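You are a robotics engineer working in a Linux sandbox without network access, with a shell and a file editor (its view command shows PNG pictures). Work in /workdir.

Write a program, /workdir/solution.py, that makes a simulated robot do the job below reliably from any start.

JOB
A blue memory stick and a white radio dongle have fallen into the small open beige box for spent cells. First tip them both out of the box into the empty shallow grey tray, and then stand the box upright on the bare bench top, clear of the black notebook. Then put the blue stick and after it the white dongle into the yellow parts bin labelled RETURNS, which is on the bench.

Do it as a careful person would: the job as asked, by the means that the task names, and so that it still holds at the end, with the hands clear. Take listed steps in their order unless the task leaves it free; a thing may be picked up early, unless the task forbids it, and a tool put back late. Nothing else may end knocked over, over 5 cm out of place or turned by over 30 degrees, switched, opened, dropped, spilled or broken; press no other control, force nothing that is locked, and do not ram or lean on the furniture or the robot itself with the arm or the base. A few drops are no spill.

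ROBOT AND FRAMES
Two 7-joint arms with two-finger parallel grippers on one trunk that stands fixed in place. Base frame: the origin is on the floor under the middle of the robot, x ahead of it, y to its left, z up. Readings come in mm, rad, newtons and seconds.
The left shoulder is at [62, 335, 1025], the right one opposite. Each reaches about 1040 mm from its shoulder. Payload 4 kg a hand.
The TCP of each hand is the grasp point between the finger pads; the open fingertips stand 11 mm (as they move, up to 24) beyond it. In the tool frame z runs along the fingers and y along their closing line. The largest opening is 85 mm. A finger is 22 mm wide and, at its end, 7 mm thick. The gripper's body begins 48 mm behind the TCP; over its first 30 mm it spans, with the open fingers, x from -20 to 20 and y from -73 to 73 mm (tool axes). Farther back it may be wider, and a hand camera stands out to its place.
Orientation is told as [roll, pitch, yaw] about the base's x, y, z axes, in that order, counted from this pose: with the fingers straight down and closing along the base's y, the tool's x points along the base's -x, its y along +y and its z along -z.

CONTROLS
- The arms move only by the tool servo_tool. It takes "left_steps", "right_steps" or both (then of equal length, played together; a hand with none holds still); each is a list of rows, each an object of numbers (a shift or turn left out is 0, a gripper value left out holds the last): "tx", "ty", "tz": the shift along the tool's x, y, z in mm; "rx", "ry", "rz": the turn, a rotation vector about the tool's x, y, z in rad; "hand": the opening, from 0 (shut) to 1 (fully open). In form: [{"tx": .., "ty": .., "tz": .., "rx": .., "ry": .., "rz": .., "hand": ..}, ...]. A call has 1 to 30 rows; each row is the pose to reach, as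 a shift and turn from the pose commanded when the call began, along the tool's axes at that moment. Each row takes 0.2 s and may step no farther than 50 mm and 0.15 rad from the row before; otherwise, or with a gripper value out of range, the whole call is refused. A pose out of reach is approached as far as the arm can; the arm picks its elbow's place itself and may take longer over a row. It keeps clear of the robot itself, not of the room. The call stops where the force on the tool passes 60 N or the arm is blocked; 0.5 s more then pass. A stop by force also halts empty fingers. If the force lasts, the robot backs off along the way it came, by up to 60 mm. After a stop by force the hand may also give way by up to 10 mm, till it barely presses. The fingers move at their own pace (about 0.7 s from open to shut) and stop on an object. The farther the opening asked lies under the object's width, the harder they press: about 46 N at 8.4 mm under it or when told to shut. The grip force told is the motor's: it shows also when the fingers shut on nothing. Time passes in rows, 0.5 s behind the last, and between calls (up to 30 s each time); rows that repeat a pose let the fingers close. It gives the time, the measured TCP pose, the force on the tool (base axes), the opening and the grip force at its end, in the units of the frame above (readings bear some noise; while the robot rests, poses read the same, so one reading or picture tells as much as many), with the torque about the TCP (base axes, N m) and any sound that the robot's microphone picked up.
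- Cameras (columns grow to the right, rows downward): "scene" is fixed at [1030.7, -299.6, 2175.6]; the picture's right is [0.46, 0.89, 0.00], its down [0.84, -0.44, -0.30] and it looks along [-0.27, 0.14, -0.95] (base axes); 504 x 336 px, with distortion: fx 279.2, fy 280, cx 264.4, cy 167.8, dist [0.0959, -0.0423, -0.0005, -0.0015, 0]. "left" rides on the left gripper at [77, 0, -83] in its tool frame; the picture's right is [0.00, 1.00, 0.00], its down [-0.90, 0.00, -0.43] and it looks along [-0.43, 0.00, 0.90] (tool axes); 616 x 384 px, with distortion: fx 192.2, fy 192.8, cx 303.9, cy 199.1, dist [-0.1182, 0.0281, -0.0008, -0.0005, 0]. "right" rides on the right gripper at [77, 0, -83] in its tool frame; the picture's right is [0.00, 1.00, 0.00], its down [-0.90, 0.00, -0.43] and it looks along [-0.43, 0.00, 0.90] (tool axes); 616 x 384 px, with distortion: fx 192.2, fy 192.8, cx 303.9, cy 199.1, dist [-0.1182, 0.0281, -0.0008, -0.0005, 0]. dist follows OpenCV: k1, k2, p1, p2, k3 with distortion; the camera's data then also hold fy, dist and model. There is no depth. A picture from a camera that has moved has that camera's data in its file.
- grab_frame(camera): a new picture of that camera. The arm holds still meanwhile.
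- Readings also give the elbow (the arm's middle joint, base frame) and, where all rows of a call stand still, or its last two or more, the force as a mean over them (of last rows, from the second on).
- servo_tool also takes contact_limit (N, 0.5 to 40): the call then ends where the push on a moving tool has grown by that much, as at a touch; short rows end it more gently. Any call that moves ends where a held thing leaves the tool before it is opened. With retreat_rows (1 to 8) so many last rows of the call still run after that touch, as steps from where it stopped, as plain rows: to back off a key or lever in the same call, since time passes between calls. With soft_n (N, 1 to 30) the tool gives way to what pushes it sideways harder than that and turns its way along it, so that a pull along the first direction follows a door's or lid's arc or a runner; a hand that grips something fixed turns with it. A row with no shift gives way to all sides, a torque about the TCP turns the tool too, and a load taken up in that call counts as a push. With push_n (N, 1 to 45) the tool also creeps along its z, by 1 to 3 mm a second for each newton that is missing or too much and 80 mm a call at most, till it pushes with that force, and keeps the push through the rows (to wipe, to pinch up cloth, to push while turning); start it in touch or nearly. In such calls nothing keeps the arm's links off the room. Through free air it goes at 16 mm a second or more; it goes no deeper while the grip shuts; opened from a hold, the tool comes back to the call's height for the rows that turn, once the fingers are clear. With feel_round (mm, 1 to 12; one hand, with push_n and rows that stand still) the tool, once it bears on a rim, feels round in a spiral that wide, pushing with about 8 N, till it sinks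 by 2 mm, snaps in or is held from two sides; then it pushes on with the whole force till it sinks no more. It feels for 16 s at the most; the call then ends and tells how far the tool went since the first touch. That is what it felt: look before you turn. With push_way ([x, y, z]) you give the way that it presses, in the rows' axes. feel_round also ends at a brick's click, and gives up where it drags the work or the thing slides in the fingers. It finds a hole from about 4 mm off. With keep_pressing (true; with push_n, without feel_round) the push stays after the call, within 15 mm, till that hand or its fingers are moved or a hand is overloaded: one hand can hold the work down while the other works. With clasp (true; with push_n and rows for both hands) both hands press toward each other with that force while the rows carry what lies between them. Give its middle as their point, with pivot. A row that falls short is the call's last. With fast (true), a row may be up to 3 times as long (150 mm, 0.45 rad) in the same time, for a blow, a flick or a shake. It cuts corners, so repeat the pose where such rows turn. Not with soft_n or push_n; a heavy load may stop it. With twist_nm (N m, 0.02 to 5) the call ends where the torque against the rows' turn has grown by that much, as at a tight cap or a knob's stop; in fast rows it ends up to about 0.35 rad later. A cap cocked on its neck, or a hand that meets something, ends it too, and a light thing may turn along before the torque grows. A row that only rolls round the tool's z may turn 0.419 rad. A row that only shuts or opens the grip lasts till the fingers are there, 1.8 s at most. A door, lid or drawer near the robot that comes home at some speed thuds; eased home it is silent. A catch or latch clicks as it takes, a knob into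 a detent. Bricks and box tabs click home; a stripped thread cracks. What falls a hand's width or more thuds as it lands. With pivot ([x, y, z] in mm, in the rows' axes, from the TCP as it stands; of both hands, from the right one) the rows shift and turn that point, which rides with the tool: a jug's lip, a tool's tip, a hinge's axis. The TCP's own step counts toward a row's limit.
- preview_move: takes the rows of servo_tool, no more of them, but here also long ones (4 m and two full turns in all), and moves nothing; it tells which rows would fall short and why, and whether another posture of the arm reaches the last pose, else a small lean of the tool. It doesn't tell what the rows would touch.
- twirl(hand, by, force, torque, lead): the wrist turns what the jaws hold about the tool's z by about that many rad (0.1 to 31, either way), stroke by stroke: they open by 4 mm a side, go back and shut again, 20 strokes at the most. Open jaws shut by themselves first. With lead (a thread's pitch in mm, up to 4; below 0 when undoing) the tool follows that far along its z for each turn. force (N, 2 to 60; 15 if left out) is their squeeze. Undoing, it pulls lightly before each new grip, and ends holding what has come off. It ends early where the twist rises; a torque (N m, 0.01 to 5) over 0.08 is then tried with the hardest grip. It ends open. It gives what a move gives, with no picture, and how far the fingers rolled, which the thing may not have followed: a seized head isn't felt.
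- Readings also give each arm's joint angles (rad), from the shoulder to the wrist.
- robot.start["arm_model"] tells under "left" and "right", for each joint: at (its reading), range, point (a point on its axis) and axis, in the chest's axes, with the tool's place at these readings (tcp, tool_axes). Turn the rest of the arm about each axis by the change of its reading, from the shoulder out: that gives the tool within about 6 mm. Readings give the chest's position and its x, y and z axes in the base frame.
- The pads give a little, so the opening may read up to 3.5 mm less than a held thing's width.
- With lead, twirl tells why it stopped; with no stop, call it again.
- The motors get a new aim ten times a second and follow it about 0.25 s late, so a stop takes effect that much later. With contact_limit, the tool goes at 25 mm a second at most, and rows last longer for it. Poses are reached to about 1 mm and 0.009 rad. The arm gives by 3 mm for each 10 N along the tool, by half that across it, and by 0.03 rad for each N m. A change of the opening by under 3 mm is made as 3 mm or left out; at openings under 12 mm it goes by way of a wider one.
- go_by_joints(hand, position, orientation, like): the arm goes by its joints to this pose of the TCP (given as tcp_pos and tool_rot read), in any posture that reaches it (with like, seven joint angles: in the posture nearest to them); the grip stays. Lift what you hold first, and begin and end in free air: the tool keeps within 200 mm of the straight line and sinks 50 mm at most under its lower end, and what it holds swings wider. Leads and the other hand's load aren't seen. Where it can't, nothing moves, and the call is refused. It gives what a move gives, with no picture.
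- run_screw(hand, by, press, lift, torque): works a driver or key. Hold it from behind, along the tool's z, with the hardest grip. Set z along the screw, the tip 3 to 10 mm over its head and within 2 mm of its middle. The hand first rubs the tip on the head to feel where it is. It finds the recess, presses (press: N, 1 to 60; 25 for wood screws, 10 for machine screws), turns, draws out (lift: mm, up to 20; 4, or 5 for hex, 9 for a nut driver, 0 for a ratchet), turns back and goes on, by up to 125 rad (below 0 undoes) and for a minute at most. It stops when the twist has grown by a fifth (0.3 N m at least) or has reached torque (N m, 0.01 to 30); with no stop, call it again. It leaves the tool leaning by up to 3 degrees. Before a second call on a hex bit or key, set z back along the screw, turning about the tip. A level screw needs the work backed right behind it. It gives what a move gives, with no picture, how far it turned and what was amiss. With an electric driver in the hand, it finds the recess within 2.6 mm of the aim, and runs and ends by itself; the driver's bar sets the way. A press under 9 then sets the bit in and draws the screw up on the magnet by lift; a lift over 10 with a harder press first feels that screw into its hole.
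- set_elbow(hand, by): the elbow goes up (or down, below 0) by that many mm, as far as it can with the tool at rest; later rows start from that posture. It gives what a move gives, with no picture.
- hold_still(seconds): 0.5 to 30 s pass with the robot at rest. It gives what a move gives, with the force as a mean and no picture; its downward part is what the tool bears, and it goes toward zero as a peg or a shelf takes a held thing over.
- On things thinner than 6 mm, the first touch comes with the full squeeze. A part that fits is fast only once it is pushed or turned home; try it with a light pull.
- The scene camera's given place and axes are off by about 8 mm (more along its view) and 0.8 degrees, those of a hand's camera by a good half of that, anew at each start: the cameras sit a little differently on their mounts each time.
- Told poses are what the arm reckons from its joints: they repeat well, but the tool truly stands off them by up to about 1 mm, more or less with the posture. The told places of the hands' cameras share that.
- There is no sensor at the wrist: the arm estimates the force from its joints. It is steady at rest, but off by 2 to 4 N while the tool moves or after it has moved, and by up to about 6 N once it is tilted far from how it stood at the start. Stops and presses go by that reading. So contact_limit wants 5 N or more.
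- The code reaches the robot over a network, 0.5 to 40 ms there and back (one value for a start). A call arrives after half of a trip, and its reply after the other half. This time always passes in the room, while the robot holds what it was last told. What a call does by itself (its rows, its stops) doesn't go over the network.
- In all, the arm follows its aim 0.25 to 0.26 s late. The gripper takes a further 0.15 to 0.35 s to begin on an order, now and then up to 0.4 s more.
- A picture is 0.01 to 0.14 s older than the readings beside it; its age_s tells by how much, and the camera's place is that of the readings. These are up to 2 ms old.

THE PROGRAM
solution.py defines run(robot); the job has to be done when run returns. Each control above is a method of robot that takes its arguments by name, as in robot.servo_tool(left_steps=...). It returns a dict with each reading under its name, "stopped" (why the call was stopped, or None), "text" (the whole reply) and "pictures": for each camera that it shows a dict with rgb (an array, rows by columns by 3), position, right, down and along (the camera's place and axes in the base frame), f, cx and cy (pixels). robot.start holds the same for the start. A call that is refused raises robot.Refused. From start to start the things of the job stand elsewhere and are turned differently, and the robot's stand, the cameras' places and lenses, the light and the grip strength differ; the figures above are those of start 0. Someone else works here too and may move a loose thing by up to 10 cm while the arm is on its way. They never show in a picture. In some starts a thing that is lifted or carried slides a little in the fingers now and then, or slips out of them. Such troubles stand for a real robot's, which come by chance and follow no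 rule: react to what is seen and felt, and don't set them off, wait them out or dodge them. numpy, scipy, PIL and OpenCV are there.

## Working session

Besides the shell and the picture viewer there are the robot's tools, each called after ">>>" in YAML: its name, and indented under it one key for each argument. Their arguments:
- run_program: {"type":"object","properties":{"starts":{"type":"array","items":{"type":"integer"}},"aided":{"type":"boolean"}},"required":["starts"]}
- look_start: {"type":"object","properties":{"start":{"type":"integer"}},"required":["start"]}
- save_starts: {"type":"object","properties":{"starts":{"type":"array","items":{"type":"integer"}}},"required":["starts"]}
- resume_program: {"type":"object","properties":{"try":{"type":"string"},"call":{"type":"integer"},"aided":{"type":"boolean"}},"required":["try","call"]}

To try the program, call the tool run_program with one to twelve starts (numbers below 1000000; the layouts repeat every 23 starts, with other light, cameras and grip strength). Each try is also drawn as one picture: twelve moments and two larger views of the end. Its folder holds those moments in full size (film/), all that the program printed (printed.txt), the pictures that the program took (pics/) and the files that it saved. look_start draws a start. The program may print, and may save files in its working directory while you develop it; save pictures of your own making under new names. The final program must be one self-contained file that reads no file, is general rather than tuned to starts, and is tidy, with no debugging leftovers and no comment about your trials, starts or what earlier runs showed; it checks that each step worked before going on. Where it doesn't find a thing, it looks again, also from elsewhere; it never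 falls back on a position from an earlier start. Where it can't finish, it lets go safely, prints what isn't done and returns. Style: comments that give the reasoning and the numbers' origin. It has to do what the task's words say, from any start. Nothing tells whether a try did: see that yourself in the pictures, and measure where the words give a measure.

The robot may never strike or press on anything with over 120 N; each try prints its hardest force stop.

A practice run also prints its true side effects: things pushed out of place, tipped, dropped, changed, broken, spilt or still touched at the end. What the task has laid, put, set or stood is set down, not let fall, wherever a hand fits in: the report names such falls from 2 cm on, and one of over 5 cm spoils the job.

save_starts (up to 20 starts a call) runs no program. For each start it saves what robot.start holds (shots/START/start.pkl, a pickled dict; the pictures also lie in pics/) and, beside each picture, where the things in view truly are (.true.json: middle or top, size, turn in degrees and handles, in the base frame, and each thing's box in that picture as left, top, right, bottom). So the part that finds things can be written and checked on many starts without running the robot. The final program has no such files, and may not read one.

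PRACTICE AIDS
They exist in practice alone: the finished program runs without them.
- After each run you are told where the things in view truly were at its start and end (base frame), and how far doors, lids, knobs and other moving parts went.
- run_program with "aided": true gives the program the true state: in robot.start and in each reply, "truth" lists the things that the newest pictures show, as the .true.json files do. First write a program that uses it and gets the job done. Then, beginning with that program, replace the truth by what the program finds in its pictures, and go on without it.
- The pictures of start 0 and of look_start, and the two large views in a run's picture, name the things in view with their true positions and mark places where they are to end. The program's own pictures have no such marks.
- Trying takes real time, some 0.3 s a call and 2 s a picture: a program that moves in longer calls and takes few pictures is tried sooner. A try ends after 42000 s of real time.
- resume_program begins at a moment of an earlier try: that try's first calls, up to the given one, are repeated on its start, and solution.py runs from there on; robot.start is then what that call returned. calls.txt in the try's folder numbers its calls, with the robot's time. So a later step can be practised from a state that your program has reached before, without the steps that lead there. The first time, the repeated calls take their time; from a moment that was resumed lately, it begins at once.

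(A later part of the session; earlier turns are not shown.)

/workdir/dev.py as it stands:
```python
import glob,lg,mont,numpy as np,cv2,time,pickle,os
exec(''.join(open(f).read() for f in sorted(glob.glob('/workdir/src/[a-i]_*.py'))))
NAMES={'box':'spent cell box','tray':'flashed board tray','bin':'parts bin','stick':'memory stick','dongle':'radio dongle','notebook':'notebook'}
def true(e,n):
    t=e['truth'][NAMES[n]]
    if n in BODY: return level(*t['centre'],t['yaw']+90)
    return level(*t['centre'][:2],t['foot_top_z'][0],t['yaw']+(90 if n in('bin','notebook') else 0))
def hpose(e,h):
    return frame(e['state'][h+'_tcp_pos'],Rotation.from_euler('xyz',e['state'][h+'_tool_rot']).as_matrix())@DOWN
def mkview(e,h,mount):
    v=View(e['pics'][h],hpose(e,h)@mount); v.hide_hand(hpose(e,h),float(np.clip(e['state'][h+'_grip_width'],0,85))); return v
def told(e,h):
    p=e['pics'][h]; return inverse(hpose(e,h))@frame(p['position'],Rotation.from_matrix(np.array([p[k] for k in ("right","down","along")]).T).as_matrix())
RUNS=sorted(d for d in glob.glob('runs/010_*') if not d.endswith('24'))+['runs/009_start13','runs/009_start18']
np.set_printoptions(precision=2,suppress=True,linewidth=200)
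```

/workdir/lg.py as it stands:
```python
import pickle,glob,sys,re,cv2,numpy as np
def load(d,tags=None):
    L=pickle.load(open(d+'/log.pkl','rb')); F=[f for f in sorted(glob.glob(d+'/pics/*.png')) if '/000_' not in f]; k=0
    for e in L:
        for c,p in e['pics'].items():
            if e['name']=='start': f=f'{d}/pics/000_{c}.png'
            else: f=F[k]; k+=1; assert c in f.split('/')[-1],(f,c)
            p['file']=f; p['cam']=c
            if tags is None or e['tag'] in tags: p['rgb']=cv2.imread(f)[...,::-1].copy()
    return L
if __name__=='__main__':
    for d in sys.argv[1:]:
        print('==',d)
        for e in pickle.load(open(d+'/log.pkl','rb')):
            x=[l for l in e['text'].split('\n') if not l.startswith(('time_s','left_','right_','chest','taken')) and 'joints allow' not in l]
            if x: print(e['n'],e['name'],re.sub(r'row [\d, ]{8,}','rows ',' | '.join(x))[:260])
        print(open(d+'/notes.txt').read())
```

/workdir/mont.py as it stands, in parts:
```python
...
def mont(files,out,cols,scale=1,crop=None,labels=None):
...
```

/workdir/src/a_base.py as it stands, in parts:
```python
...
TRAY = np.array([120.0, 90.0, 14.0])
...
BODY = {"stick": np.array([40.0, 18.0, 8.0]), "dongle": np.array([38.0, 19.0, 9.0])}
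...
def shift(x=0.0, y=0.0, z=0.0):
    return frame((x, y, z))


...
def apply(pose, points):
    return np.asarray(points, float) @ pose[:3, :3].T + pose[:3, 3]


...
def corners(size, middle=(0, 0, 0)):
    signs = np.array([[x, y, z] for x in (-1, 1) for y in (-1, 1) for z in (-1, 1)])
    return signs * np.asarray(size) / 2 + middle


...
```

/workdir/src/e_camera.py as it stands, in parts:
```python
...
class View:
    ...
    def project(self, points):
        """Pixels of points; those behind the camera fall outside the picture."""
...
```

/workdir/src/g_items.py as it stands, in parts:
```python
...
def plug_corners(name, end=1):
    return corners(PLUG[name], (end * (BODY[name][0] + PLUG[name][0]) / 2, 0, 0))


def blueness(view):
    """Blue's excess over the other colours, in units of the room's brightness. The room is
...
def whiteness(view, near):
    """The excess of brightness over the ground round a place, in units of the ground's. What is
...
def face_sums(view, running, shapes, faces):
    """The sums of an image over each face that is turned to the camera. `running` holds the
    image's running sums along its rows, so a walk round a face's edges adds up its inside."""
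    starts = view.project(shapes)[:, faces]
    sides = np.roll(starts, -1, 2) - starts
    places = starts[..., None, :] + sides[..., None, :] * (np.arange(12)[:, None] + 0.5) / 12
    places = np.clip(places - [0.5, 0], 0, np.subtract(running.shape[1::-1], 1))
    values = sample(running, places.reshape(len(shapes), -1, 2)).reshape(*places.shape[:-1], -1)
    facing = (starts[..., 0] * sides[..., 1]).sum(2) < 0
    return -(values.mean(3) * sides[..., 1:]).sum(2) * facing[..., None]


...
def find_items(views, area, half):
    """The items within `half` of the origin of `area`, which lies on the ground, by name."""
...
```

```bash
cd /workdir && time python3 - < /tmp/it.py
```

```text
23 0 | stick 0.58 1267 [-0.8  0.3  0.4] -1 [-0. -6.] t90 [914.0, 922.0] | dongle 0.64 1135 [-0.6 -0.1  0. ] 0 [-0. -1.] t90 [914.0, 923.0] 3.1
23 3 | stick 0.00 2386 | dongle 0.58 1139 [-0.6 -0.2  0.1] 0 [-0. -1.] t90 [914.0, 923.0] 2.4
25 0 | stick 0.58 1016 [-1.3 -0.8  0.2] 1 [ 0. -0.] t90 [914.0, 922.0] | dongle 0.84 808 [-0.4 -0.5 -0.8] -1 [ 0. -0.] t90 [914.0, 923.0] 3.9
25 3 | stick 0.00 420 | dongle 0.76 808 [-0.1 -0.4 -0.9] -1 [ 0. -0.] t90 [914.0, 923.0] 2.8
28 0 | stick 0.57 1050 [ 0.5 -0.4 -0.1] -0 [-0. -6.] t90 [914.0, 922.0] | dongle 0.64 869 [ 1.8 -4.8  7.1] -63 [-29.  92.] t90 [914.0, 933.0] 5.0
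28 3 | stick 0.57 1045 | dongle 0.63 794 [ 2.9 -6.9  3. ] 59 [-12.  40.] t90 [914.0, 933.0] 4.3
31 0 | stick 0.58 984 [ 0.4  0.2 -0.7] 1 [ 0. -0.] t90 [914.0, 922.0] | dongle 0.70 795 [ 0.5  0.4 -0.4] 0 [-0. -0.] t90 [914.0, 923.0] 3.7
31 3 | stick 0.00 1526 | dongle 0.67 795 [-0.2  0.   0.1] 0 [ 0. -2.] t90 [914.0, 923.0] 3.1
32 0 | stick 0.56 682 [ 0.4 -1.   0.1] -0 [-0.  0.] t90 [914.0, 922.0] | dongle 0.46 74 [ 0.  -0.7 -0. ] -84 [-0. 90.] t90 [914.0, 933.0] 3.5
32 3 | stick 0.00 726 | dongle 0.41 78 [0.1 0.6 0. ] -55 [-0. 90.] t90 [914.0, 933.0] 2.5
34 0 | stick 0.54 954 [-0.9  0.7  0.9] -1 [ 0. -3.] t90 [914.0, 922.0] | dongle 0.90 1139 [-0.5  1.7  0.8] 0 [-0. -0.] t90 [914.0, 923.0] 4.4
34 3 | stick 0.00 322 | dongle 0.86 1142 [-0.4  0.8  0.7] 0 [-0. -0.] t90 [914.0, 923.0] 3.8
13 0 | stick 0.57 850 [-1.4  1.  -0.6] 1 [0. 0.] t90 [914.0, 922.0] | dongle 0.86 871 [-0.9  1.4 -0.7] -0 [-0. -0.] t90 [914.0, 923.0] 2.8
13 3 | stick 0.56 864 | dongle 0.83 879 [-1.1  1.8 -0.4] -1 [-1. -0.] t90 [914.0, 923.0] 3.1
18 0 | stick 0.55 1000 [ 0.8 -0.  -2.2] -2 [ 8. -7.] t99 [914.0, 932.0] | dongle 0.87 551 [ 0.6 -0.3 -0.6] -1 [-0. -0.] t90 [914.0, 923.0] 3.8
18 3 | stick 0.00 1865 | dongle 0.81 716 [ 1.  -0.   0.1] 0 [ 0. -1.] t90 [914.0, 923.0] 2.9
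real	0m56.962s
user	0m56.684s
sys	0m0.280s
```

```bash
cd /workdir && cat > /tmp/dbg1.py <<'E'
from dev import *
M=pickle.load(open('mounts.pkl','rb'))
d='runs/010_start32'
L=lg.load(d,tags=['items']); E=[e for e in L if e['tag']=='items'][3:6]
V=[mkview(e,'right',M[d,'right']) for e in E]; T=true(E[0],'tray')
F=find_items(V,T@shift(z=4),TRAY[:2]/2); p=F['dongle'][0]; print(p)
shape=np.vstack([corners(BODY['dongle']-0.6),plug_corners('dongle')])
for v in V:
    w=whiteness(v,p[:3,3]); wt=v.clear*(blueness(v)<0.1)
    rows=np.cumsum(np.dstack([w*wt,wt]).astype(np.float32),1)
    print(face_sums(v,rows,apply(p,shape)[None],FACES).round().tolist())
    print(v.project(apply(p,shape[:8])).round().tolist())
E
python3 - < /tmp/dbg1.py
```

```text
[[ -0.69  -0.    -0.72 408.1 ]
 [ -0.72   0.02   0.69 -61.61]
 [  0.02   1.    -0.02 922.84]
 [  0.     0.     0.     1.  ]]
[[[-0.0, -0.0], [21.0, 72.0], [-263.0, -396.0], [331.0, 476.0], [-4.0, -15.0], [-16.0, -38.0]]]
[[345.0, 173.0], [353.0, 169.0], [349.0, 182.0], [358.0, 177.0], [325.0, 139.0], [334.0, 133.0], [328.0, 144.0], [338.0, 139.0]]
[[[-0.0, -0.0], [0.0, 0.0], [-52.0, -390.0], [373.0, 467.0], [-339.0, -410.0], [34.0, 377.0]]]
[[258.0, 173.0], [265.0, 169.0], [254.0, 182.0], [261.0, 177.0], [230.0, 139.0], [238.0, 134.0], [223.0, 145.0], [231.0, 139.0]]
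[[[-0.0, -0.0], [10.0, 75.0], [-59.0, -328.0], [241.0, 372.0], [-179.0, -285.0], [29.0, 261.0]]]
[[301.0, 211.0], [308.0, 207.0], [301.0, 223.0], [309.0, 219.0], [278.0, 181.0], [286.0, 177.0], [276.0, 192.0], [284.0, 187.0]]
```

```bash
cd /workdir && sed -i 's/facing = (starts\[..., 0\] \* sides\[..., 1\]).sum(2) < 0/facing = ((starts + sides \/ 2)[..., 0] * sides[..., 1]).sum(2) < 0/' src/g_items.py && grep -n "facing =" src/g_items.py && time python3 - < /tmp/it.py
```

```text
45:    facing = ((starts + sides / 2)[..., 0] * sides[..., 1]).sum(2) < 0
23 0 | stick 0.55 1409 [-0.7  0.4  0.4] -0 [ 0. -0.] t90 [914.0, 922.0] | dongle 0.63 1146 [-0.5 -0.1 -0.1] 1 [ 0. -1.] t90 [914.0, 923.0] 3.2
23 3 | stick 0.00 5185 | dongle 0.58 1150 [-0.6 -0.2  0.1] 0 [ 0. -1.] t90 [914.0, 923.0] 2.8
25 0 | stick 0.56 1173 [-1.1 -0.9  0.4] 0 [ 0. -0.] t90 [914.0, 922.0] | dongle 0.80 998 [-0.3 -0.4 -0.6] -1 [0. 0.] t90 [914.0, 923.0] 3.0
25 3 | stick 0.00 510 | dongle 0.73 993 [ 0.  -0.5 -0.9] -1 [-0.  0.] t90 [914.0, 923.0] 2.7
28 0 | stick 0.55 1179 [ 0.8 -0.3 -0.1] -1 [-0.  0.] t90 [914.0, 922.0] | dongle 0.67 870 [ 0.8 -0.6 -0.9] -59 [-0. 90.] t90 [914.0, 933.0] 3.7
28 3 | stick 0.55 1172 | dongle 0.67 875 [ 1.   0.1 -0.9] 63 [-0. 90.] t90 [914.0, 933.0] 3.7
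31 0 | stick 0.56 1133 [ 0.4  0.6 -0.1] 1 [-0.  0.] t90 [914.0, 922.0] | dongle 0.60 1007 [ 0.4  0.4 -0.3] 1 [-0. -0.] t90 [914.0, 923.0] 3.2
31 3 | stick 0.00 2701 | dongle 0.57 1016 [-0.1 -0.   0.2] 0 [ 1. -1.] t90 [914.0, 923.0] 3.0
32 0 | stick 0.53 799 [ 0.6 -0.9 -0.1] -0 [-0.  0.] t90 [914.0, 922.0] | dongle 0.52 708 [ 0.1 -0.7 -0.1] -84 [-0. 90.] t90 [914.0, 933.0] 3.3
32 3 | stick 0.00 915 | dongle 0.47 715 [-0.1  0.6  0.1] -55 [-0. 90.] t90 [914.0, 933.0] 2.5
34 0 | stick 0.51 1053 [-0.4  0.8  0.2] -0 [-0. -0.] t90 [914.0, 922.0] | dongle 0.81 1332 [-0.5  1.8  0.7] 0 [ 0. -0.] t90 [914.0, 923.0] 3.5
34 3 | stick 0.00 530 | dongle 0.78 1339 [-0.3  0.8  0.6] 0 [ 0. -0.] t90 [914.0, 923.0] 2.6
13 0 | stick 0.54 988 [-1.2  1.1 -0.5] 1 [0. 0.] t90 [914.0, 922.0] | dongle 0.82 1082 [-1.   1.3 -0.4] -0 [-1. -1.] t90 [914.0, 923.0] 3.0
13 3 | stick 0.55 1004 | dongle 0.79 1093 [-1.2  1.8 -0.1] -1 [-2. -0.] t90 [914.0, 923.0] 3.0
18 0 | stick 0.54 1137 [ 0.6  0.  -1.4] -2 [ 7. -5.] t99 [914.0, 932.0] | dongle 0.81 613 [ 0.6 -0.3 -0.5] -1 [ 0. -1.] t90 [914.0, 923.0] 2.9
18 3 | stick 0.00 3695 | dongle 0.66 952 [ 1.1 -0.   0.2] 0 [ 0. -3.] t90 [914.0, 923.0] 2.7
real	0m50.119s
user	0m50.122s
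sys	0m0.172s
```

View /workdir/m1.png

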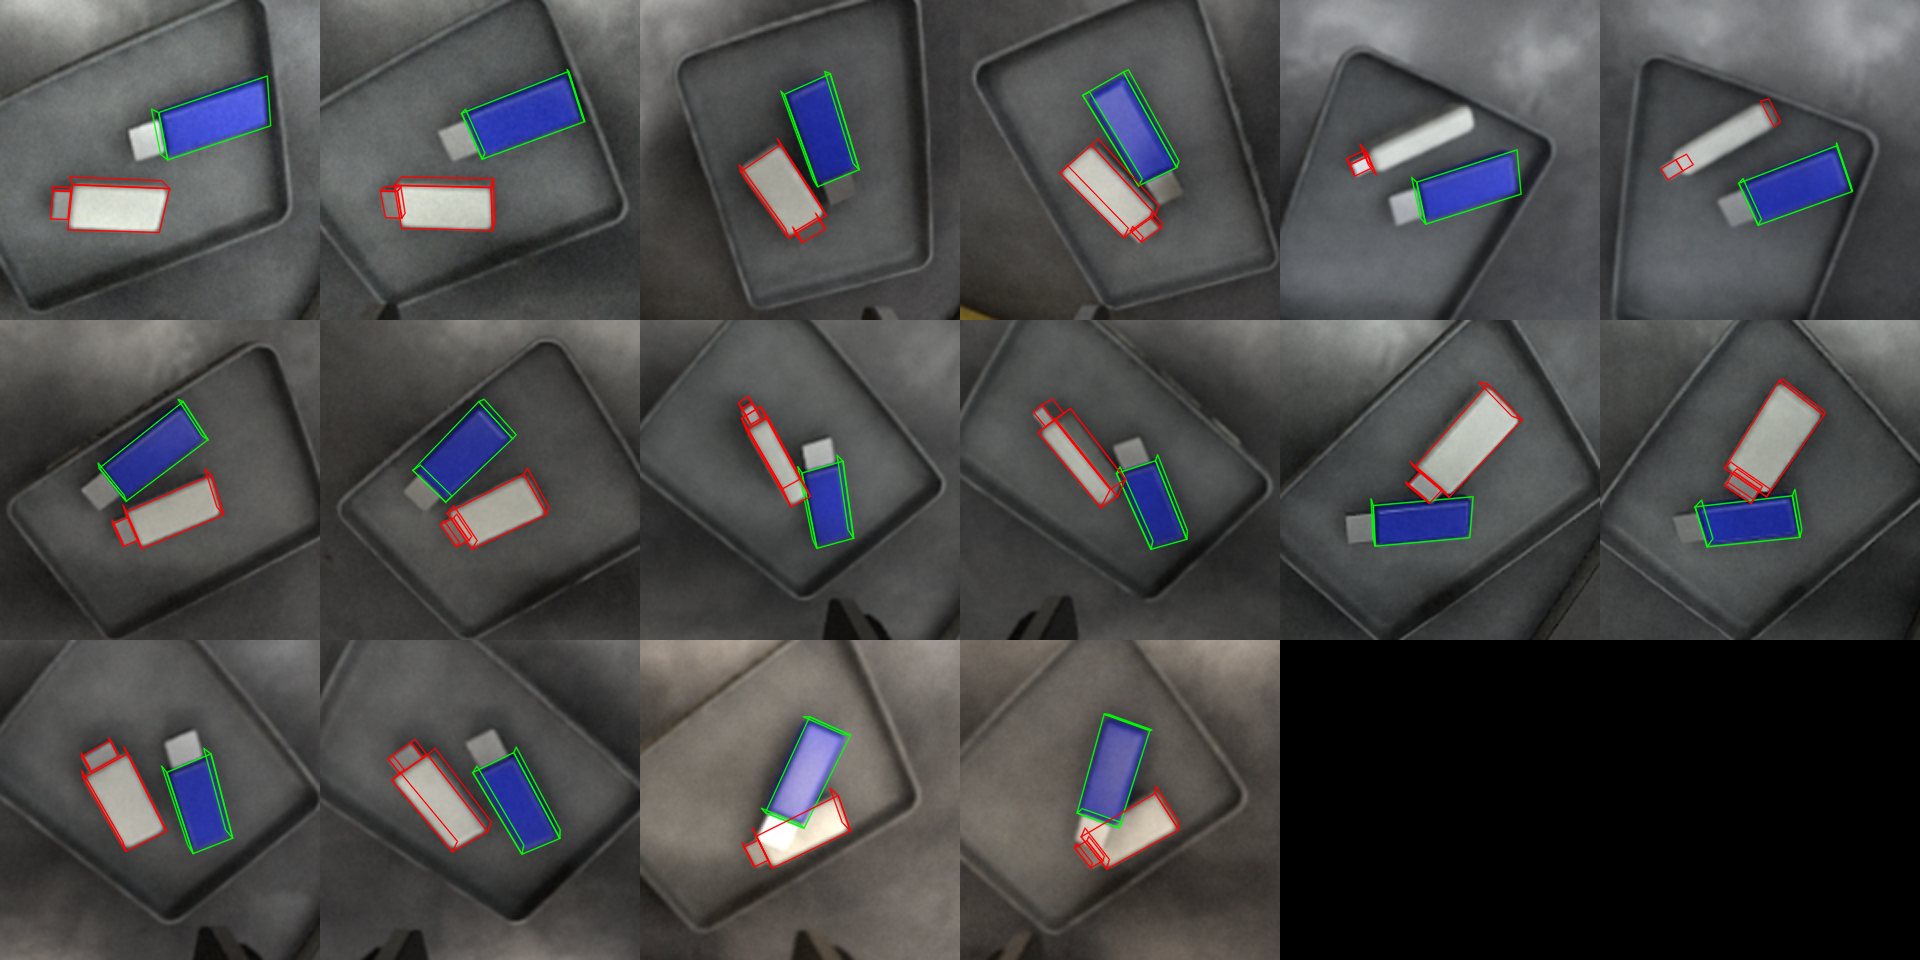

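```bash
cd /workdir && python3 - <<'E'
import pickle,numpy as np
np.set_printoptions(precision=2,suppress=True,linewidth=200)
for s in range(0,40):
    S=pickle.load(open(f'shots/{s}/start.pkl','rb'))
    if s==0:
        for h in ('left','right'): print(h,S['arm_model'][h])
    print(s,*[f"{np.array(S[h+'_tcp_pos']).round()} {np.array(S[h+'_tool_rot'])} {np.array(S[h+'_joint angles'])}" for h in('left','right')])
E
python3 lg.py runs/010_start26 runs/010_start27 runs/010_start33 | cut -c1-300 | head -80
```

```text
left {'at': [0.44646, 0.03962, -0.05637, 1.14912, 0.00087, 1.95267, 2.63946], 'range': [[-3.05433, 3.05433], [-2.19911, 2.19911], [-3.05433, 3.05433], [0.03491, 2.53073], [-3.05433, 3.05433], [-2.04204, 2.04204], [-3.05433, 3.05433]], 'point': [[60.0, 330.0, -128.4], [62.3, 334.8, 0.0], [72.6, 337.0, 210.2], [77.0, 327.8, 420.4], [243.5, 229.2, 498.2], [329.6, 181.8, 537.7], [329.4, 181.4, 370.2]], 'axis': [[0.0, 0.0, -1.0], [0.4317, 0.902, 0.0], [0.0357, -0.0171, 0.9992], [0.4818, 0.8763, -0.0022], [0.8135, -0.4463, 0.3729], [0.4815, 0.8765, -0.0014], [-0.0004, -0.0014, -1.0]], 'slides': [False, False, False, False, False, False, False], 'tcp': [329.4, 181.2, 228.2], 'tool_axes': [[-1.0, 0.0003, 0.0004], [0.0003, 1.0, -0.0014], [-0.0004, -0.0014, -1.0]]}
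right {'at': [0.52674, 0.12497, -0.06912, 1.14703, 0.00489, 1.87256, 2.54347], 'range': [[-3.05433, 3.05433], [-2.19911, 2.19911], [-3.05433, 3.05433], [0.03491, 2.53073], [-3.05433, 3.05433], [-2.04204, 2.04204], [-3.05433, 3.05433]], 'point': [[60.0, -330.0, -128.4], [62.7, -334.6, 0.0], [88.6, -327.0, 208.7], [107.7, -308.5, 417.5], [269.3, -192.0, 479.0], [353.2, -135.3, 510.2], [352.4, -134.9, 342.7]], 'axis': [[0.0, 0.0, 1.0], [-0.5027, 0.8645, 0.0], [-0.1078, -0.0627, -0.9922], [-0.5607, 0.828, 0.0086], [-0.7927, -0.5337, -0.2946], [-0.5595, 0.8288, 0.0039], [0.0044, -0.0017, 1.0]], 'slides': [False, False, False, False, False, False, False], 'tcp': [351.7, -134.6, 200.7], 'tool_axes': [[-1.0, 0.0044, 0.0044], [0.0044, 1.0, 0.0017], [-0.0044, 0.0017, -1.0]]}
0 [ 329.  181. 1253.] [-0.  0.  0.] [ 0.45  0.04 -0.06  1.15  0.    1.95  2.64] [ 352. -134. 1226.] [ 0.    0.01 -0.01] [ 0.53  0.13 -0.07  1.15  0.01  1.87  2.54]
1 [ 328.  184. 1258.] [0. 0. 0.] [ 0.53  0.04  0.04  1.14 -0.    1.97  2.65] [ 368.  -78. 1226.] [0. 0. 0.] [0.68 0.24 0.   1.   0.   1.9  2.46]
2 [ 353.  131. 1226.] [0. 0. 0.] [ 0.52  0.13 -0.09  1.14  0.01  1.87  2.53] [ 352. -133. 1226.] [ 0.  0. -0.] [ 0.53  0.13 -0.07  1.14  0.01  1.87  2.54]
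3 [ 324.  191. 1226.] [0. 0. 0.] [ 0.87 -0.02  0.38  1.3   0.01  1.86  2.65] [ 357. -120. 1226.] [ 0.  0. -0.] [ 0.62  0.15  0.01  1.11 -0.    1.88  2.53]
4 [ 298.  228. 1226.] [-0.  0. -0.] [ 0.66 -0.11  0.22  1.38  0.02  1.87  2.71] [ 367.  -82. 1226.] [ 0.  0. -0.] [ 0.66  0.23 -0.02  1.01  0.01  1.9   2.46]
5 [ 329.  182. 1226.] [0. 0. 0.] [ 0.49  0.02 -0.01  1.26  0.    1.86  2.64] [ 361. -104. 1226.] [0. 0. 0.] [ 0.58  0.19 -0.08  1.07  0.02  1.89  2.48]
6 [ 320.  197. 1259.] [0. 0. 0.] [ 0.43  0.01 -0.04  1.16  0.    1.97  2.67] [ 361. -106. 1226.] [ 0.  0. -0.] [ 0.62  0.18 -0.03  1.08  0.01  1.88  2.5 ]
7 [ 334.  173. 1226.] [0. 0. 0.] [ 0.63  0.03  0.12  1.25 -0.    1.86  2.63] [ 358. -118. 1226.] [ 0. -0. -0.] [ 0.54  0.16 -0.1   1.1   0.02  1.88  2.51]
8 [ 343.  155. 1226.] [0. 0. 0.] [ 0.52  0.08 -0.04  1.2   0.    1.87  2.59] [ 360. -108. 1226.] [0. 0. 0.] [ 0.62  0.18 -0.02  1.08  0.    1.88  2.5 ]
9 [ 347.  144. 1226.] [ 0.  0. -0.] [ 0.5   0.1  -0.09  1.17  0.01  1.87  2.56] [ 344. -153. 1226.] [0. 0. 0.] [ 0.5   0.08 -0.06  1.19  0.01  1.87  2.58]
10 [ 317.  202. 1258.] [0. 0. 0.] [ 0.61 -0.01  0.15  1.18  0.    1.97  2.68] [ 374.  -44. 1226.] [ 0.  0. -0.] [ 0.73  0.31 -0.02  0.9   0.    1.93  2.4 ]
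11 [ 321.  197. 1226.] [0. 0. 0.] [ 0.63 -0.02  0.15  1.31  0.    1.86  2.67] [ 367.  -79. 1248.] [-0.  0.  0.] [ 0.65  0.26 -0.05  0.89  0.01  1.99  2.45]
12 [ 335.  170. 1226.] [ 0.  0. -0.] [ 0.55  0.04  0.03  1.24 -0.    1.86  2.62] [ 338. -164. 1226.] [0. 0. 0.] [ 0.53  0.06 -0.    1.22  0.    1.86  2.61]
13 [ 348.  143. 1225.] [0. 0. 0.] [ 0.54  0.1  -0.03  1.17  0.    1.87  2.57] [ 325. -188. 1259.] [0. 0. 0.] [0.49 0.03 0.01 1.14 0.   1.98 2.66]
14 [ 330.  180. 1246.] [ 0.  0. -0.] [ 0.49  0.04 -0.01  1.18  0.    1.93  2.64] [ 350. -137. 1227.] [0. 0. 0.] [ 0.52  0.12 -0.08  1.15  0.01  1.87  2.55]
15 [ 341.  158. 1226.] [0. 0. 0.] [ 0.52  0.07 -0.03  1.21  0.    1.86  2.6 ] [ 364.  -95. 1226.] [ 0. -0.  0.] [ 0.61  0.21 -0.07  1.04  0.01  1.89  2.47]
16 [ 348.  142. 1226.] [0. 0. 0.] [ 0.55  0.1  -0.02  1.17  0.    1.87  2.57] [ 361. -106. 1226.] [-0.  0.  0.] [ 0.59  0.18 -0.06  1.07  0.01  1.89  2.5 ]
17 [ 352.  134. 1226.] [ 0. -0. -0.] [ 0.49  0.13 -0.13  1.15  0.02  1.87  2.54] [ 343. -155. 1226.] [ 0.  0. -0.] [ 0.52  0.07 -0.04  1.2   0.    1.87  2.59]
18 [ 316.  204. 1260.] [0. 0. 0.] [ 0.61 -0.01  0.15  1.18  0.    1.97  2.69] [ 353. -131. 1226.] [ 0.  0. -0.] [ 0.53  0.13 -0.08  1.14  0.01  1.87  2.54]
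19 [ 356.  122. 1226.] [0. 0. 0.] [ 0.55  0.15 -0.07  1.12  0.01  1.88  2.52] [ 342. -156. 1226.] [0. 0. 0.] [ 0.51  0.07 -0.05  1.2   0.    1.86  2.59]
20 [ 357.  119. 1226.] [0. 0. 0.] [ 0.47  0.16 -0.18  1.1   0.03  1.88  2.5 ] [ 332. -178. 1226.] [0. 0. 0.] [0.51 0.02 0.   1.26 0.   1.86 2.63]
21 [ 309.  214. 1257.] [ 0.  0. -0.] [ 0.55 -0.04  0.12  1.21  0.01  1.97  2.71] [ 358. -115. 1226.] [0. 0. 0.] [ 0.61  0.16 -0.02  1.1   0.    1.88  2.52]
22 [ 330.  181. 1226.] [0. 0. 0.] [0.52 0.02 0.02 1.26 0.   1.86 2.64] [ 351. -135. 1226.] [ 0.  0. -0.] [ 0.52  0.12 -0.08  1.15  0.01  1.87  2.54]
23 [ 338.  164. 1226.] [0. 0. 0.] [ 0.47  0.06 -0.07  1.22  0.    1.86  2.6 ] [ 347. -144. 1226.] [0. 0. 0.] [ 0.51  0.1  -0.07  1.17  0.01  1.87  2.56]
24 [ 279.  604. 1226.] [0. 0. 0.] [-0.66  0.12  0.29  1.16 -0.04  1.87 -2.2 ] [ 358. -114. 1226.] [0. 0. 0.] [ 0.61  0.17 -0.02  1.1   0.    1.88  2.52]
25 [ 356.  123. 1226.] [0. 0. 0.] [ 0.47  0.15 -0.18  1.11  0.03  1.88  2.5 ] [ 342. -155. 1226.] [0. 0. 0.] [ 0.54  0.08 -0.01  1.2   0.    1.87  2.59]
26 [ 306.  219. 1226.] [0. 0. 0.] [ 1.28 -0.13  0.72  1.37  0.09  1.87  2.6 ] [ 360. -110. 1226.] [0. 0. 0.] [ 0.6   0.17 -0.04  1.09  0.01  1.88  2.5 ]
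27 [ 296.  232. 1226.] [ 0. -0. -0.] [ 1.1  -0.15  0.56  1.4   0.09  1.87  2.62] [ 372.  -60. 1253.] [ 0. -0.  0.] [ 0.7   0.31 -0.03  0.81  0.01  2.02  2.42]
28 [ 327.  185. 1246.] [-0.  0. -0.] [ 0.45  0.02 -0.04  1.19  0.    1.93  2.65] [ 336. -169. 1226.] [-0.  0. -0.] [ 0.52  0.04 -0.    1.24  0.    1.86  2.62]
29 [ 344.  152. 1226.] [0. 0. 0.] [ 0.45  0.09 -0.12  1.19  0.01  1.87  2.57] [ 351. -136. 1226.] [0. 0. 0.] [ 0.53  0.12 -0.06  1.15  0.01  1.87  2.55]
30 [ 335.  171. 1226.] [0. 0. 0.] [0.54 0.04 0.02 1.24 0.   1.86 2.62] [ 358. -116. 1226.] [0. 0. 0.] [ 0.64  0.16  0.02  1.1  -0.    1.88  2.52]
31 [ 333.  175. 1252.] [0. 0. 0.] [ 0.47  0.05 -0.04  1.14  0.    1.95  2.63] [ 346. -148. 1226.] [0. 0. 0.] [ 0.51  0.09 -0.06  1.18  0.01  1.87  2.57]
32 [ 351.  135. 1246.] [ 0.  0. -0.] [ 0.44  0.14 -0.19  1.06  0.03  1.94  2.52] [ 342. -158. 1226.] [0. 0. 0.] [ 0.52  0.07 -0.03  1.21  0.    1.86  2.59]
33 [ 319.  199. 1226.] [ 0.  0. -0.] [ 1.9  -0.18  1.16  1.33  0.18  1.88  2.45] [ 374.  -44. 1226.] [ 0.  0. -0.] [ 0.72  0.32 -0.02  0.9   0.    1.93  2.4 ]
34 [ 343.  153. 1226.] [ 0.  0. -0.] [ 0.54  0.08 -0.01  1.2   0.    1.87  2.59] [ 365.  -87. 1226.] [0. 0. 0.] [ 0.62  0.22 -0.07  1.02  0.01  1.89  2.46]
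35 [ 342.  156. 1227.] [-0. -0. -0.] [ 0.5   0.07 -0.06  1.2   0.    1.86  2.59] [ 360. -108. 1225.] [-0.  0.  0.] [ 0.62  0.18 -0.02  1.08  0.    1.88  2.5 ]
36 [ 361.  106. 1226.] [0. 0. 0.] [ 0.52  0.19 -0.15  1.07  0.03  1.88  2.48] [ 331. -178. 1255.] [ 0.  0. -0.] [ 0.51  0.05  0.01  1.13 -0.    1.96  2.63]
37 [ 308.  216. 1226.] [0. 0. 0.] [ 0.65 -0.07  0.2   1.35  0.02  1.86  2.69] [ 357. -120. 1226.] [0. 0. 0.] [ 0.55  0.15 -0.09  1.11  0.01  1.88  2.51]
38 [ 345.  151. 1225.] [0. 0. 0.] [ 0.43  0.09 -0.15  1.19  0.01  1.87  2.57] [ 358. -114. 1251.] [0. 0. 0.] [ 0.51  0.2  -0.16  0.98  0.04  1.97  2.49]
39 [ 354.  128. 1226.] [ 0. -0.  0.] [ 0.5   0.14 -0.12  1.13  0.02  1.87  2.52] [ 354. -128. 1226.] [ 0. -0. -0.] [ 0.55  0.14 -0.06  1.13  0.01  1.87  2.53]
== runs/010_start26
44 preview_move left hand would fall short: rows (row 28: joint 4 at its end (1 is at the shoulder); short by 8.0 mm and 0.157 rad; no clear posture reaches the last pose from here; it does with the tool turned by [0.052, 0.122, 0.227] rad about the base axes)
45 preview_move left hand would fall short: rows (row 28: joint 4 at its end (1 is at the shoulder); short by 9.0 mm and 0.209 rad; no clear posture reaches the last pose from here; it does with the tool turned by [0.052, 0.122, 0.227] rad about the base axes)
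46 preview_move left hand would fall short: rows (row 28: joint 4 at its end (1 is at the shoulder); short by 9.0 mm and 0.192 rad; no clear posture reaches the last pose from here; it does with the tool turned by [0.052, 0.122, 0.227] rad about the base axes)
47 preview_move left hand would fall short: rows (row 27: the arm would meet the robot's body; short by 6.0 mm and 0.07 rad; no clear posture reaches the last pose from here; it does with the tool turned by [0.052, 0.122, 0.227] rad about the base axes)
63 servo_tool left hand out of reach, approached as far as the arm can: row 8 (row 8: joint 4 at its end (1 is at the shoulder); short by 3.0 mm and 0.0 rad)
71 preview_move left hand would fall short: rows (row 23: joint 6, 7 at its end (1 is at the shoulder); short by 5.0 mm and 0.157 rad; another posture of the arm reaches the last pose)
72 preview_move left hand would fall short: rows (row 23: joint 6, 7 at its end (1 is at the shoulder); short by 5.0 mm and 0.227 rad; another posture of the arm reaches the last pose)
73 preview_move left hand would fall short: rows (row 22: joint 6, 7 at its end (1 is at the shoulder); short by 6.0 mm and 0.244 rad; another posture of the arm reaches the last pose)
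74 preview_move left hand would fall short: rows (row 20: joint 6, 7 at its end (1 is at the shoulder); short by 3.0 mm and 0.07 rad; another posture of the arm reaches the last pose)
[40] inhand [-4.99, 0.2, 19.18] 0 69.9
[42] inhand [-4.65, 0.17, 18.98] 0 69.9
[50] pour 200 38 15.43
[51] inhand [-5.46, -0.33, 19.39] 75 69.9
[54] inhand [-4.65, -0.44, 19.04] 90 69.9
[56] inhand [-5.05, -1.0, 19.12] 128 69.9
[58] inhand [-5.46, -0.46, 19.48] 80 69.9
[61] inhand [-4.52, -0.25, 19.65] 0 69.9
[63] down None [502.11, 379.1, 910.08]
cpu 2

== runs/010_start27
43 preview_move left hand would fall short: row 29, 30 (row 29: joint 6, 7 at its end (1 is at the shoulder); short by 5.0 mm and 0.07 rad; another posture of the arm reaches the last pose)
44 preview_move left hand would fall short: row 29, 30 (row 29: joint 6, 7 at its end (1 is at the shoulder); short by 5.0 mm and 0.07 rad; another posture of the arm reaches the last pose)
52 servo_tool left hand out of reach, approached as far as the arm can: row 19 (row 19: joint 6, 7 at its end (1 is at the shoulder); short by 4.0 mm and 0.035 rad)
54 servo_tool left hand out of reach, approached as far as the arm can: row 1 (row 1: joint 6, 7 at its end (1 is at the shoulder); short by 2.0 mm and 0.052 rad)
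56 preview_move left hand would fall short: rows (row 4: joint 6, 7 at its end (1 is at the shoulder); short by 15.0 mm and 0.087 rad; another posture of the arm reaches the last pose)
57 preview_move left hand would fall short: rows (row 7: joint 6, 7 at its end (1 is at the shoulder); short by 19.0 mm and 0.105 rad; another posture of the arm reaches the last pose)
58 preview_move left hand would fall short: rows (row 18: joint 3, 7 at its end (1 is at the shoulder); short by 19.0 mm and 0.105 rad; another posture of the arm reaches the last pose)
59 preview_move left hand would fall short: rows (row 22: joint 3, 7 at its end (1 is at the shoulder); short by 11.0 mm and 0.052 rad; another posture of the arm reaches the last pose)
[39] inhand [-4.89, 0.49, 17.82] 0 70.0
[41] inhand [-4.9, 0.99, 18.43] 0 70.0
[47] pour 80 -38 26.57
[48] inhand [-5.91, 0.08, 18.34] 75 70.0
[51] inhand [-6.18, -0.25, 17.77] 90 70.0
[53] inhand [-5.21, -0.56, 17.63] 113 70.0
[55] inhand [-4.83, -0.75, 18.06] 114 70.0
cpu 1

== runs/010_start33
30 preview_move left hand would fall short: rows (row 13: joint 1, 7 at its end (1 is at the shoulder); short by 6.0 mm and 0.087 rad; another posture of the arm reaches the last pose)
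31 preview_move left hand would fall short: rows (row 13: joint 1, 7 at its end (1 is at the shoulder); short by 7.0 mm and 0.087 rad; another posture of the arm reaches the last pose)
32 preview_move left hand would fall short: rows (row 1: joint 1 at its end (1 is at the shoulder); short by 16.0 mm and 0.0 rad; another posture of the arm reaches the last pose)
33 preview_move left hand would fall short: rows (row 1: joint 1 at its end (1 is at the shoulder); short by 18.0 mm and 0.017 rad; another posture of the arm reaches the last pose)

cpu 1
```

```bash
cd /workdir && ls runs/010_start29 && cat runs/010_start29/printed.txt runs/010_start30/printed.txt && python3 - <<'E'
from dev import *
for d in ('runs/010_start29','runs/010_start30'):
    L=lg.load(d,tags=[])
    for e in L:
        if 'state' in e and e['n']>38 and e['name']!='grab_frame':
            t=e['truth'][NAMES['box']]
            print(e['n'],e['name'],e['state']['time_s'],e['state']['left_tcp_pos'],e['state']['left_tool_rot'],e['state']['left_grip_width'],t['centre'],t['tilt'],e['stopped'])
    print(L[-1]['truth'][NAMES['box']])
ims=[]
for d in RUNS[:12]:
    L=lg.load(d,tags=['held','boxpre'])
    E=[e for e in L if e['tag'] in('held','boxpre')]
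    if d[-2:] in('23','25','32','34'): ims+=[E[k]['pics']['left']['rgb'][...,::-1] for k in (0,2,5,6,8)]
mont.mont(ims,'m1.png',5,0.62)
E
```

```text
calls.txt
film
film.png
log.pkl
notes.txt
pics
printed.txt
solution.py
STOP 55 stopped in row 16 (left hand): the held thing left the tool; the commanded pose is now the measured one
TROUBLE 55 stop
slid 51 [4. 0. 5.] 78 75
slid 54 [ 5. -0.  5.] 93 90
slid 56 [ 4. -1.  5.] 131 128
slid 58 [ 4. -1.  5.] 83 80
STOP 60 stopped in row 30 (left hand): the held thing left the tool; the commanded pose is now the measured one
TROUBLE 60 stop
41 servo_tool 58.2 [466.5, 199.6, 995.3] [0.002, -0.879, -0.007] 70.1 [485.0, 200.0, 987.0] 1 None
45 servo_tool 62.1 [521.7, -111.2, 1029.8] [-0.668, 0.304, 1.148] 70.1 [533.0, -115.0, 1014.0] 76 None
48 servo_tool 64.1 [520.6, -96.3, 995.2] [-0.797, 0.526, 1.091] 70.1 [532.0, -104.0, 981.0] 90 None
50 servo_tool 70.6 [520.8, -52.1, 992.3] [-1.399, 1.058, 0.645] 70.1 [532.0, -67.0, 986.0] 128 None
52 servo_tool 74.9 [520.1, -106.9, 1051.0] [-0.716, 0.372, 1.127] 70.1 [531.0, -113.0, 1035.0] 80 None
55 servo_tool 78.6 [487.7, 354.6, 1049.2] [-0.093, -0.843, 0.347] 50.6 [513.0, 283.0, 953.0] 0 stopped in row 16 (left hand): the held thing left the tool; the commanded pose is now the measured one
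{'name': 'spent cell box', 'centre': [513.0, 283.0, 953.0], 'size': [90.0, 70.0, 60.0], 'yaw': 20.0, 'tilt': 0, 'foot_top_z': [923.0, 983.0]}
41 servo_tool 59.7 [464.7, 251.2, 994.9] [-0.002, -0.88, -0.003] 70.0 [483.0, 251.0, 985.0] 0 None
49 servo_tool 67.0 [561.3, 55.7, 1028.7] [0.393, 0.626, -3.053] 70.0 [576.0, 48.0, 1010.0] 92 None
50 servo_tool 68.8 [578.6, 24.4, 1027.6] [0.666, 0.302, -2.538] 70.0 [593.0, 16.0, 1009.0] 78 None
53 servo_tool 70.7 [556.4, 20.0, 996.5] [0.794, 0.529, -2.489] 70.0 [575.0, 12.0, 982.0] 93 None
55 servo_tool 77.3 [512.6, 11.9, 989.8] [1.403, 1.058, -2.033] 70.0 [536.0, 5.0, 988.0] 131 None
57 servo_tool 81.7 [567.8, 21.7, 1052.6] [0.712, 0.374, -2.529] 70.0 [583.0, 13.0, 1035.0] 83 None
60 servo_tool 89.1 [485.9, 426.3, 1051.5] [0.002, -0.874, 0.239] 50.4 [504.0, 415.0, 940.0] 0 stopped in row 30 (left hand): the held thing left the tool; the commanded pose is now the measured one
{'name': 'spent cell box', 'centre': [504.0, 415.0, 940.0], 'size': [90.0, 70.0, 60.0], 'yaw': 5.0, 'tilt': 0, 'foot_top_z': [910.0, 970.0]}
```

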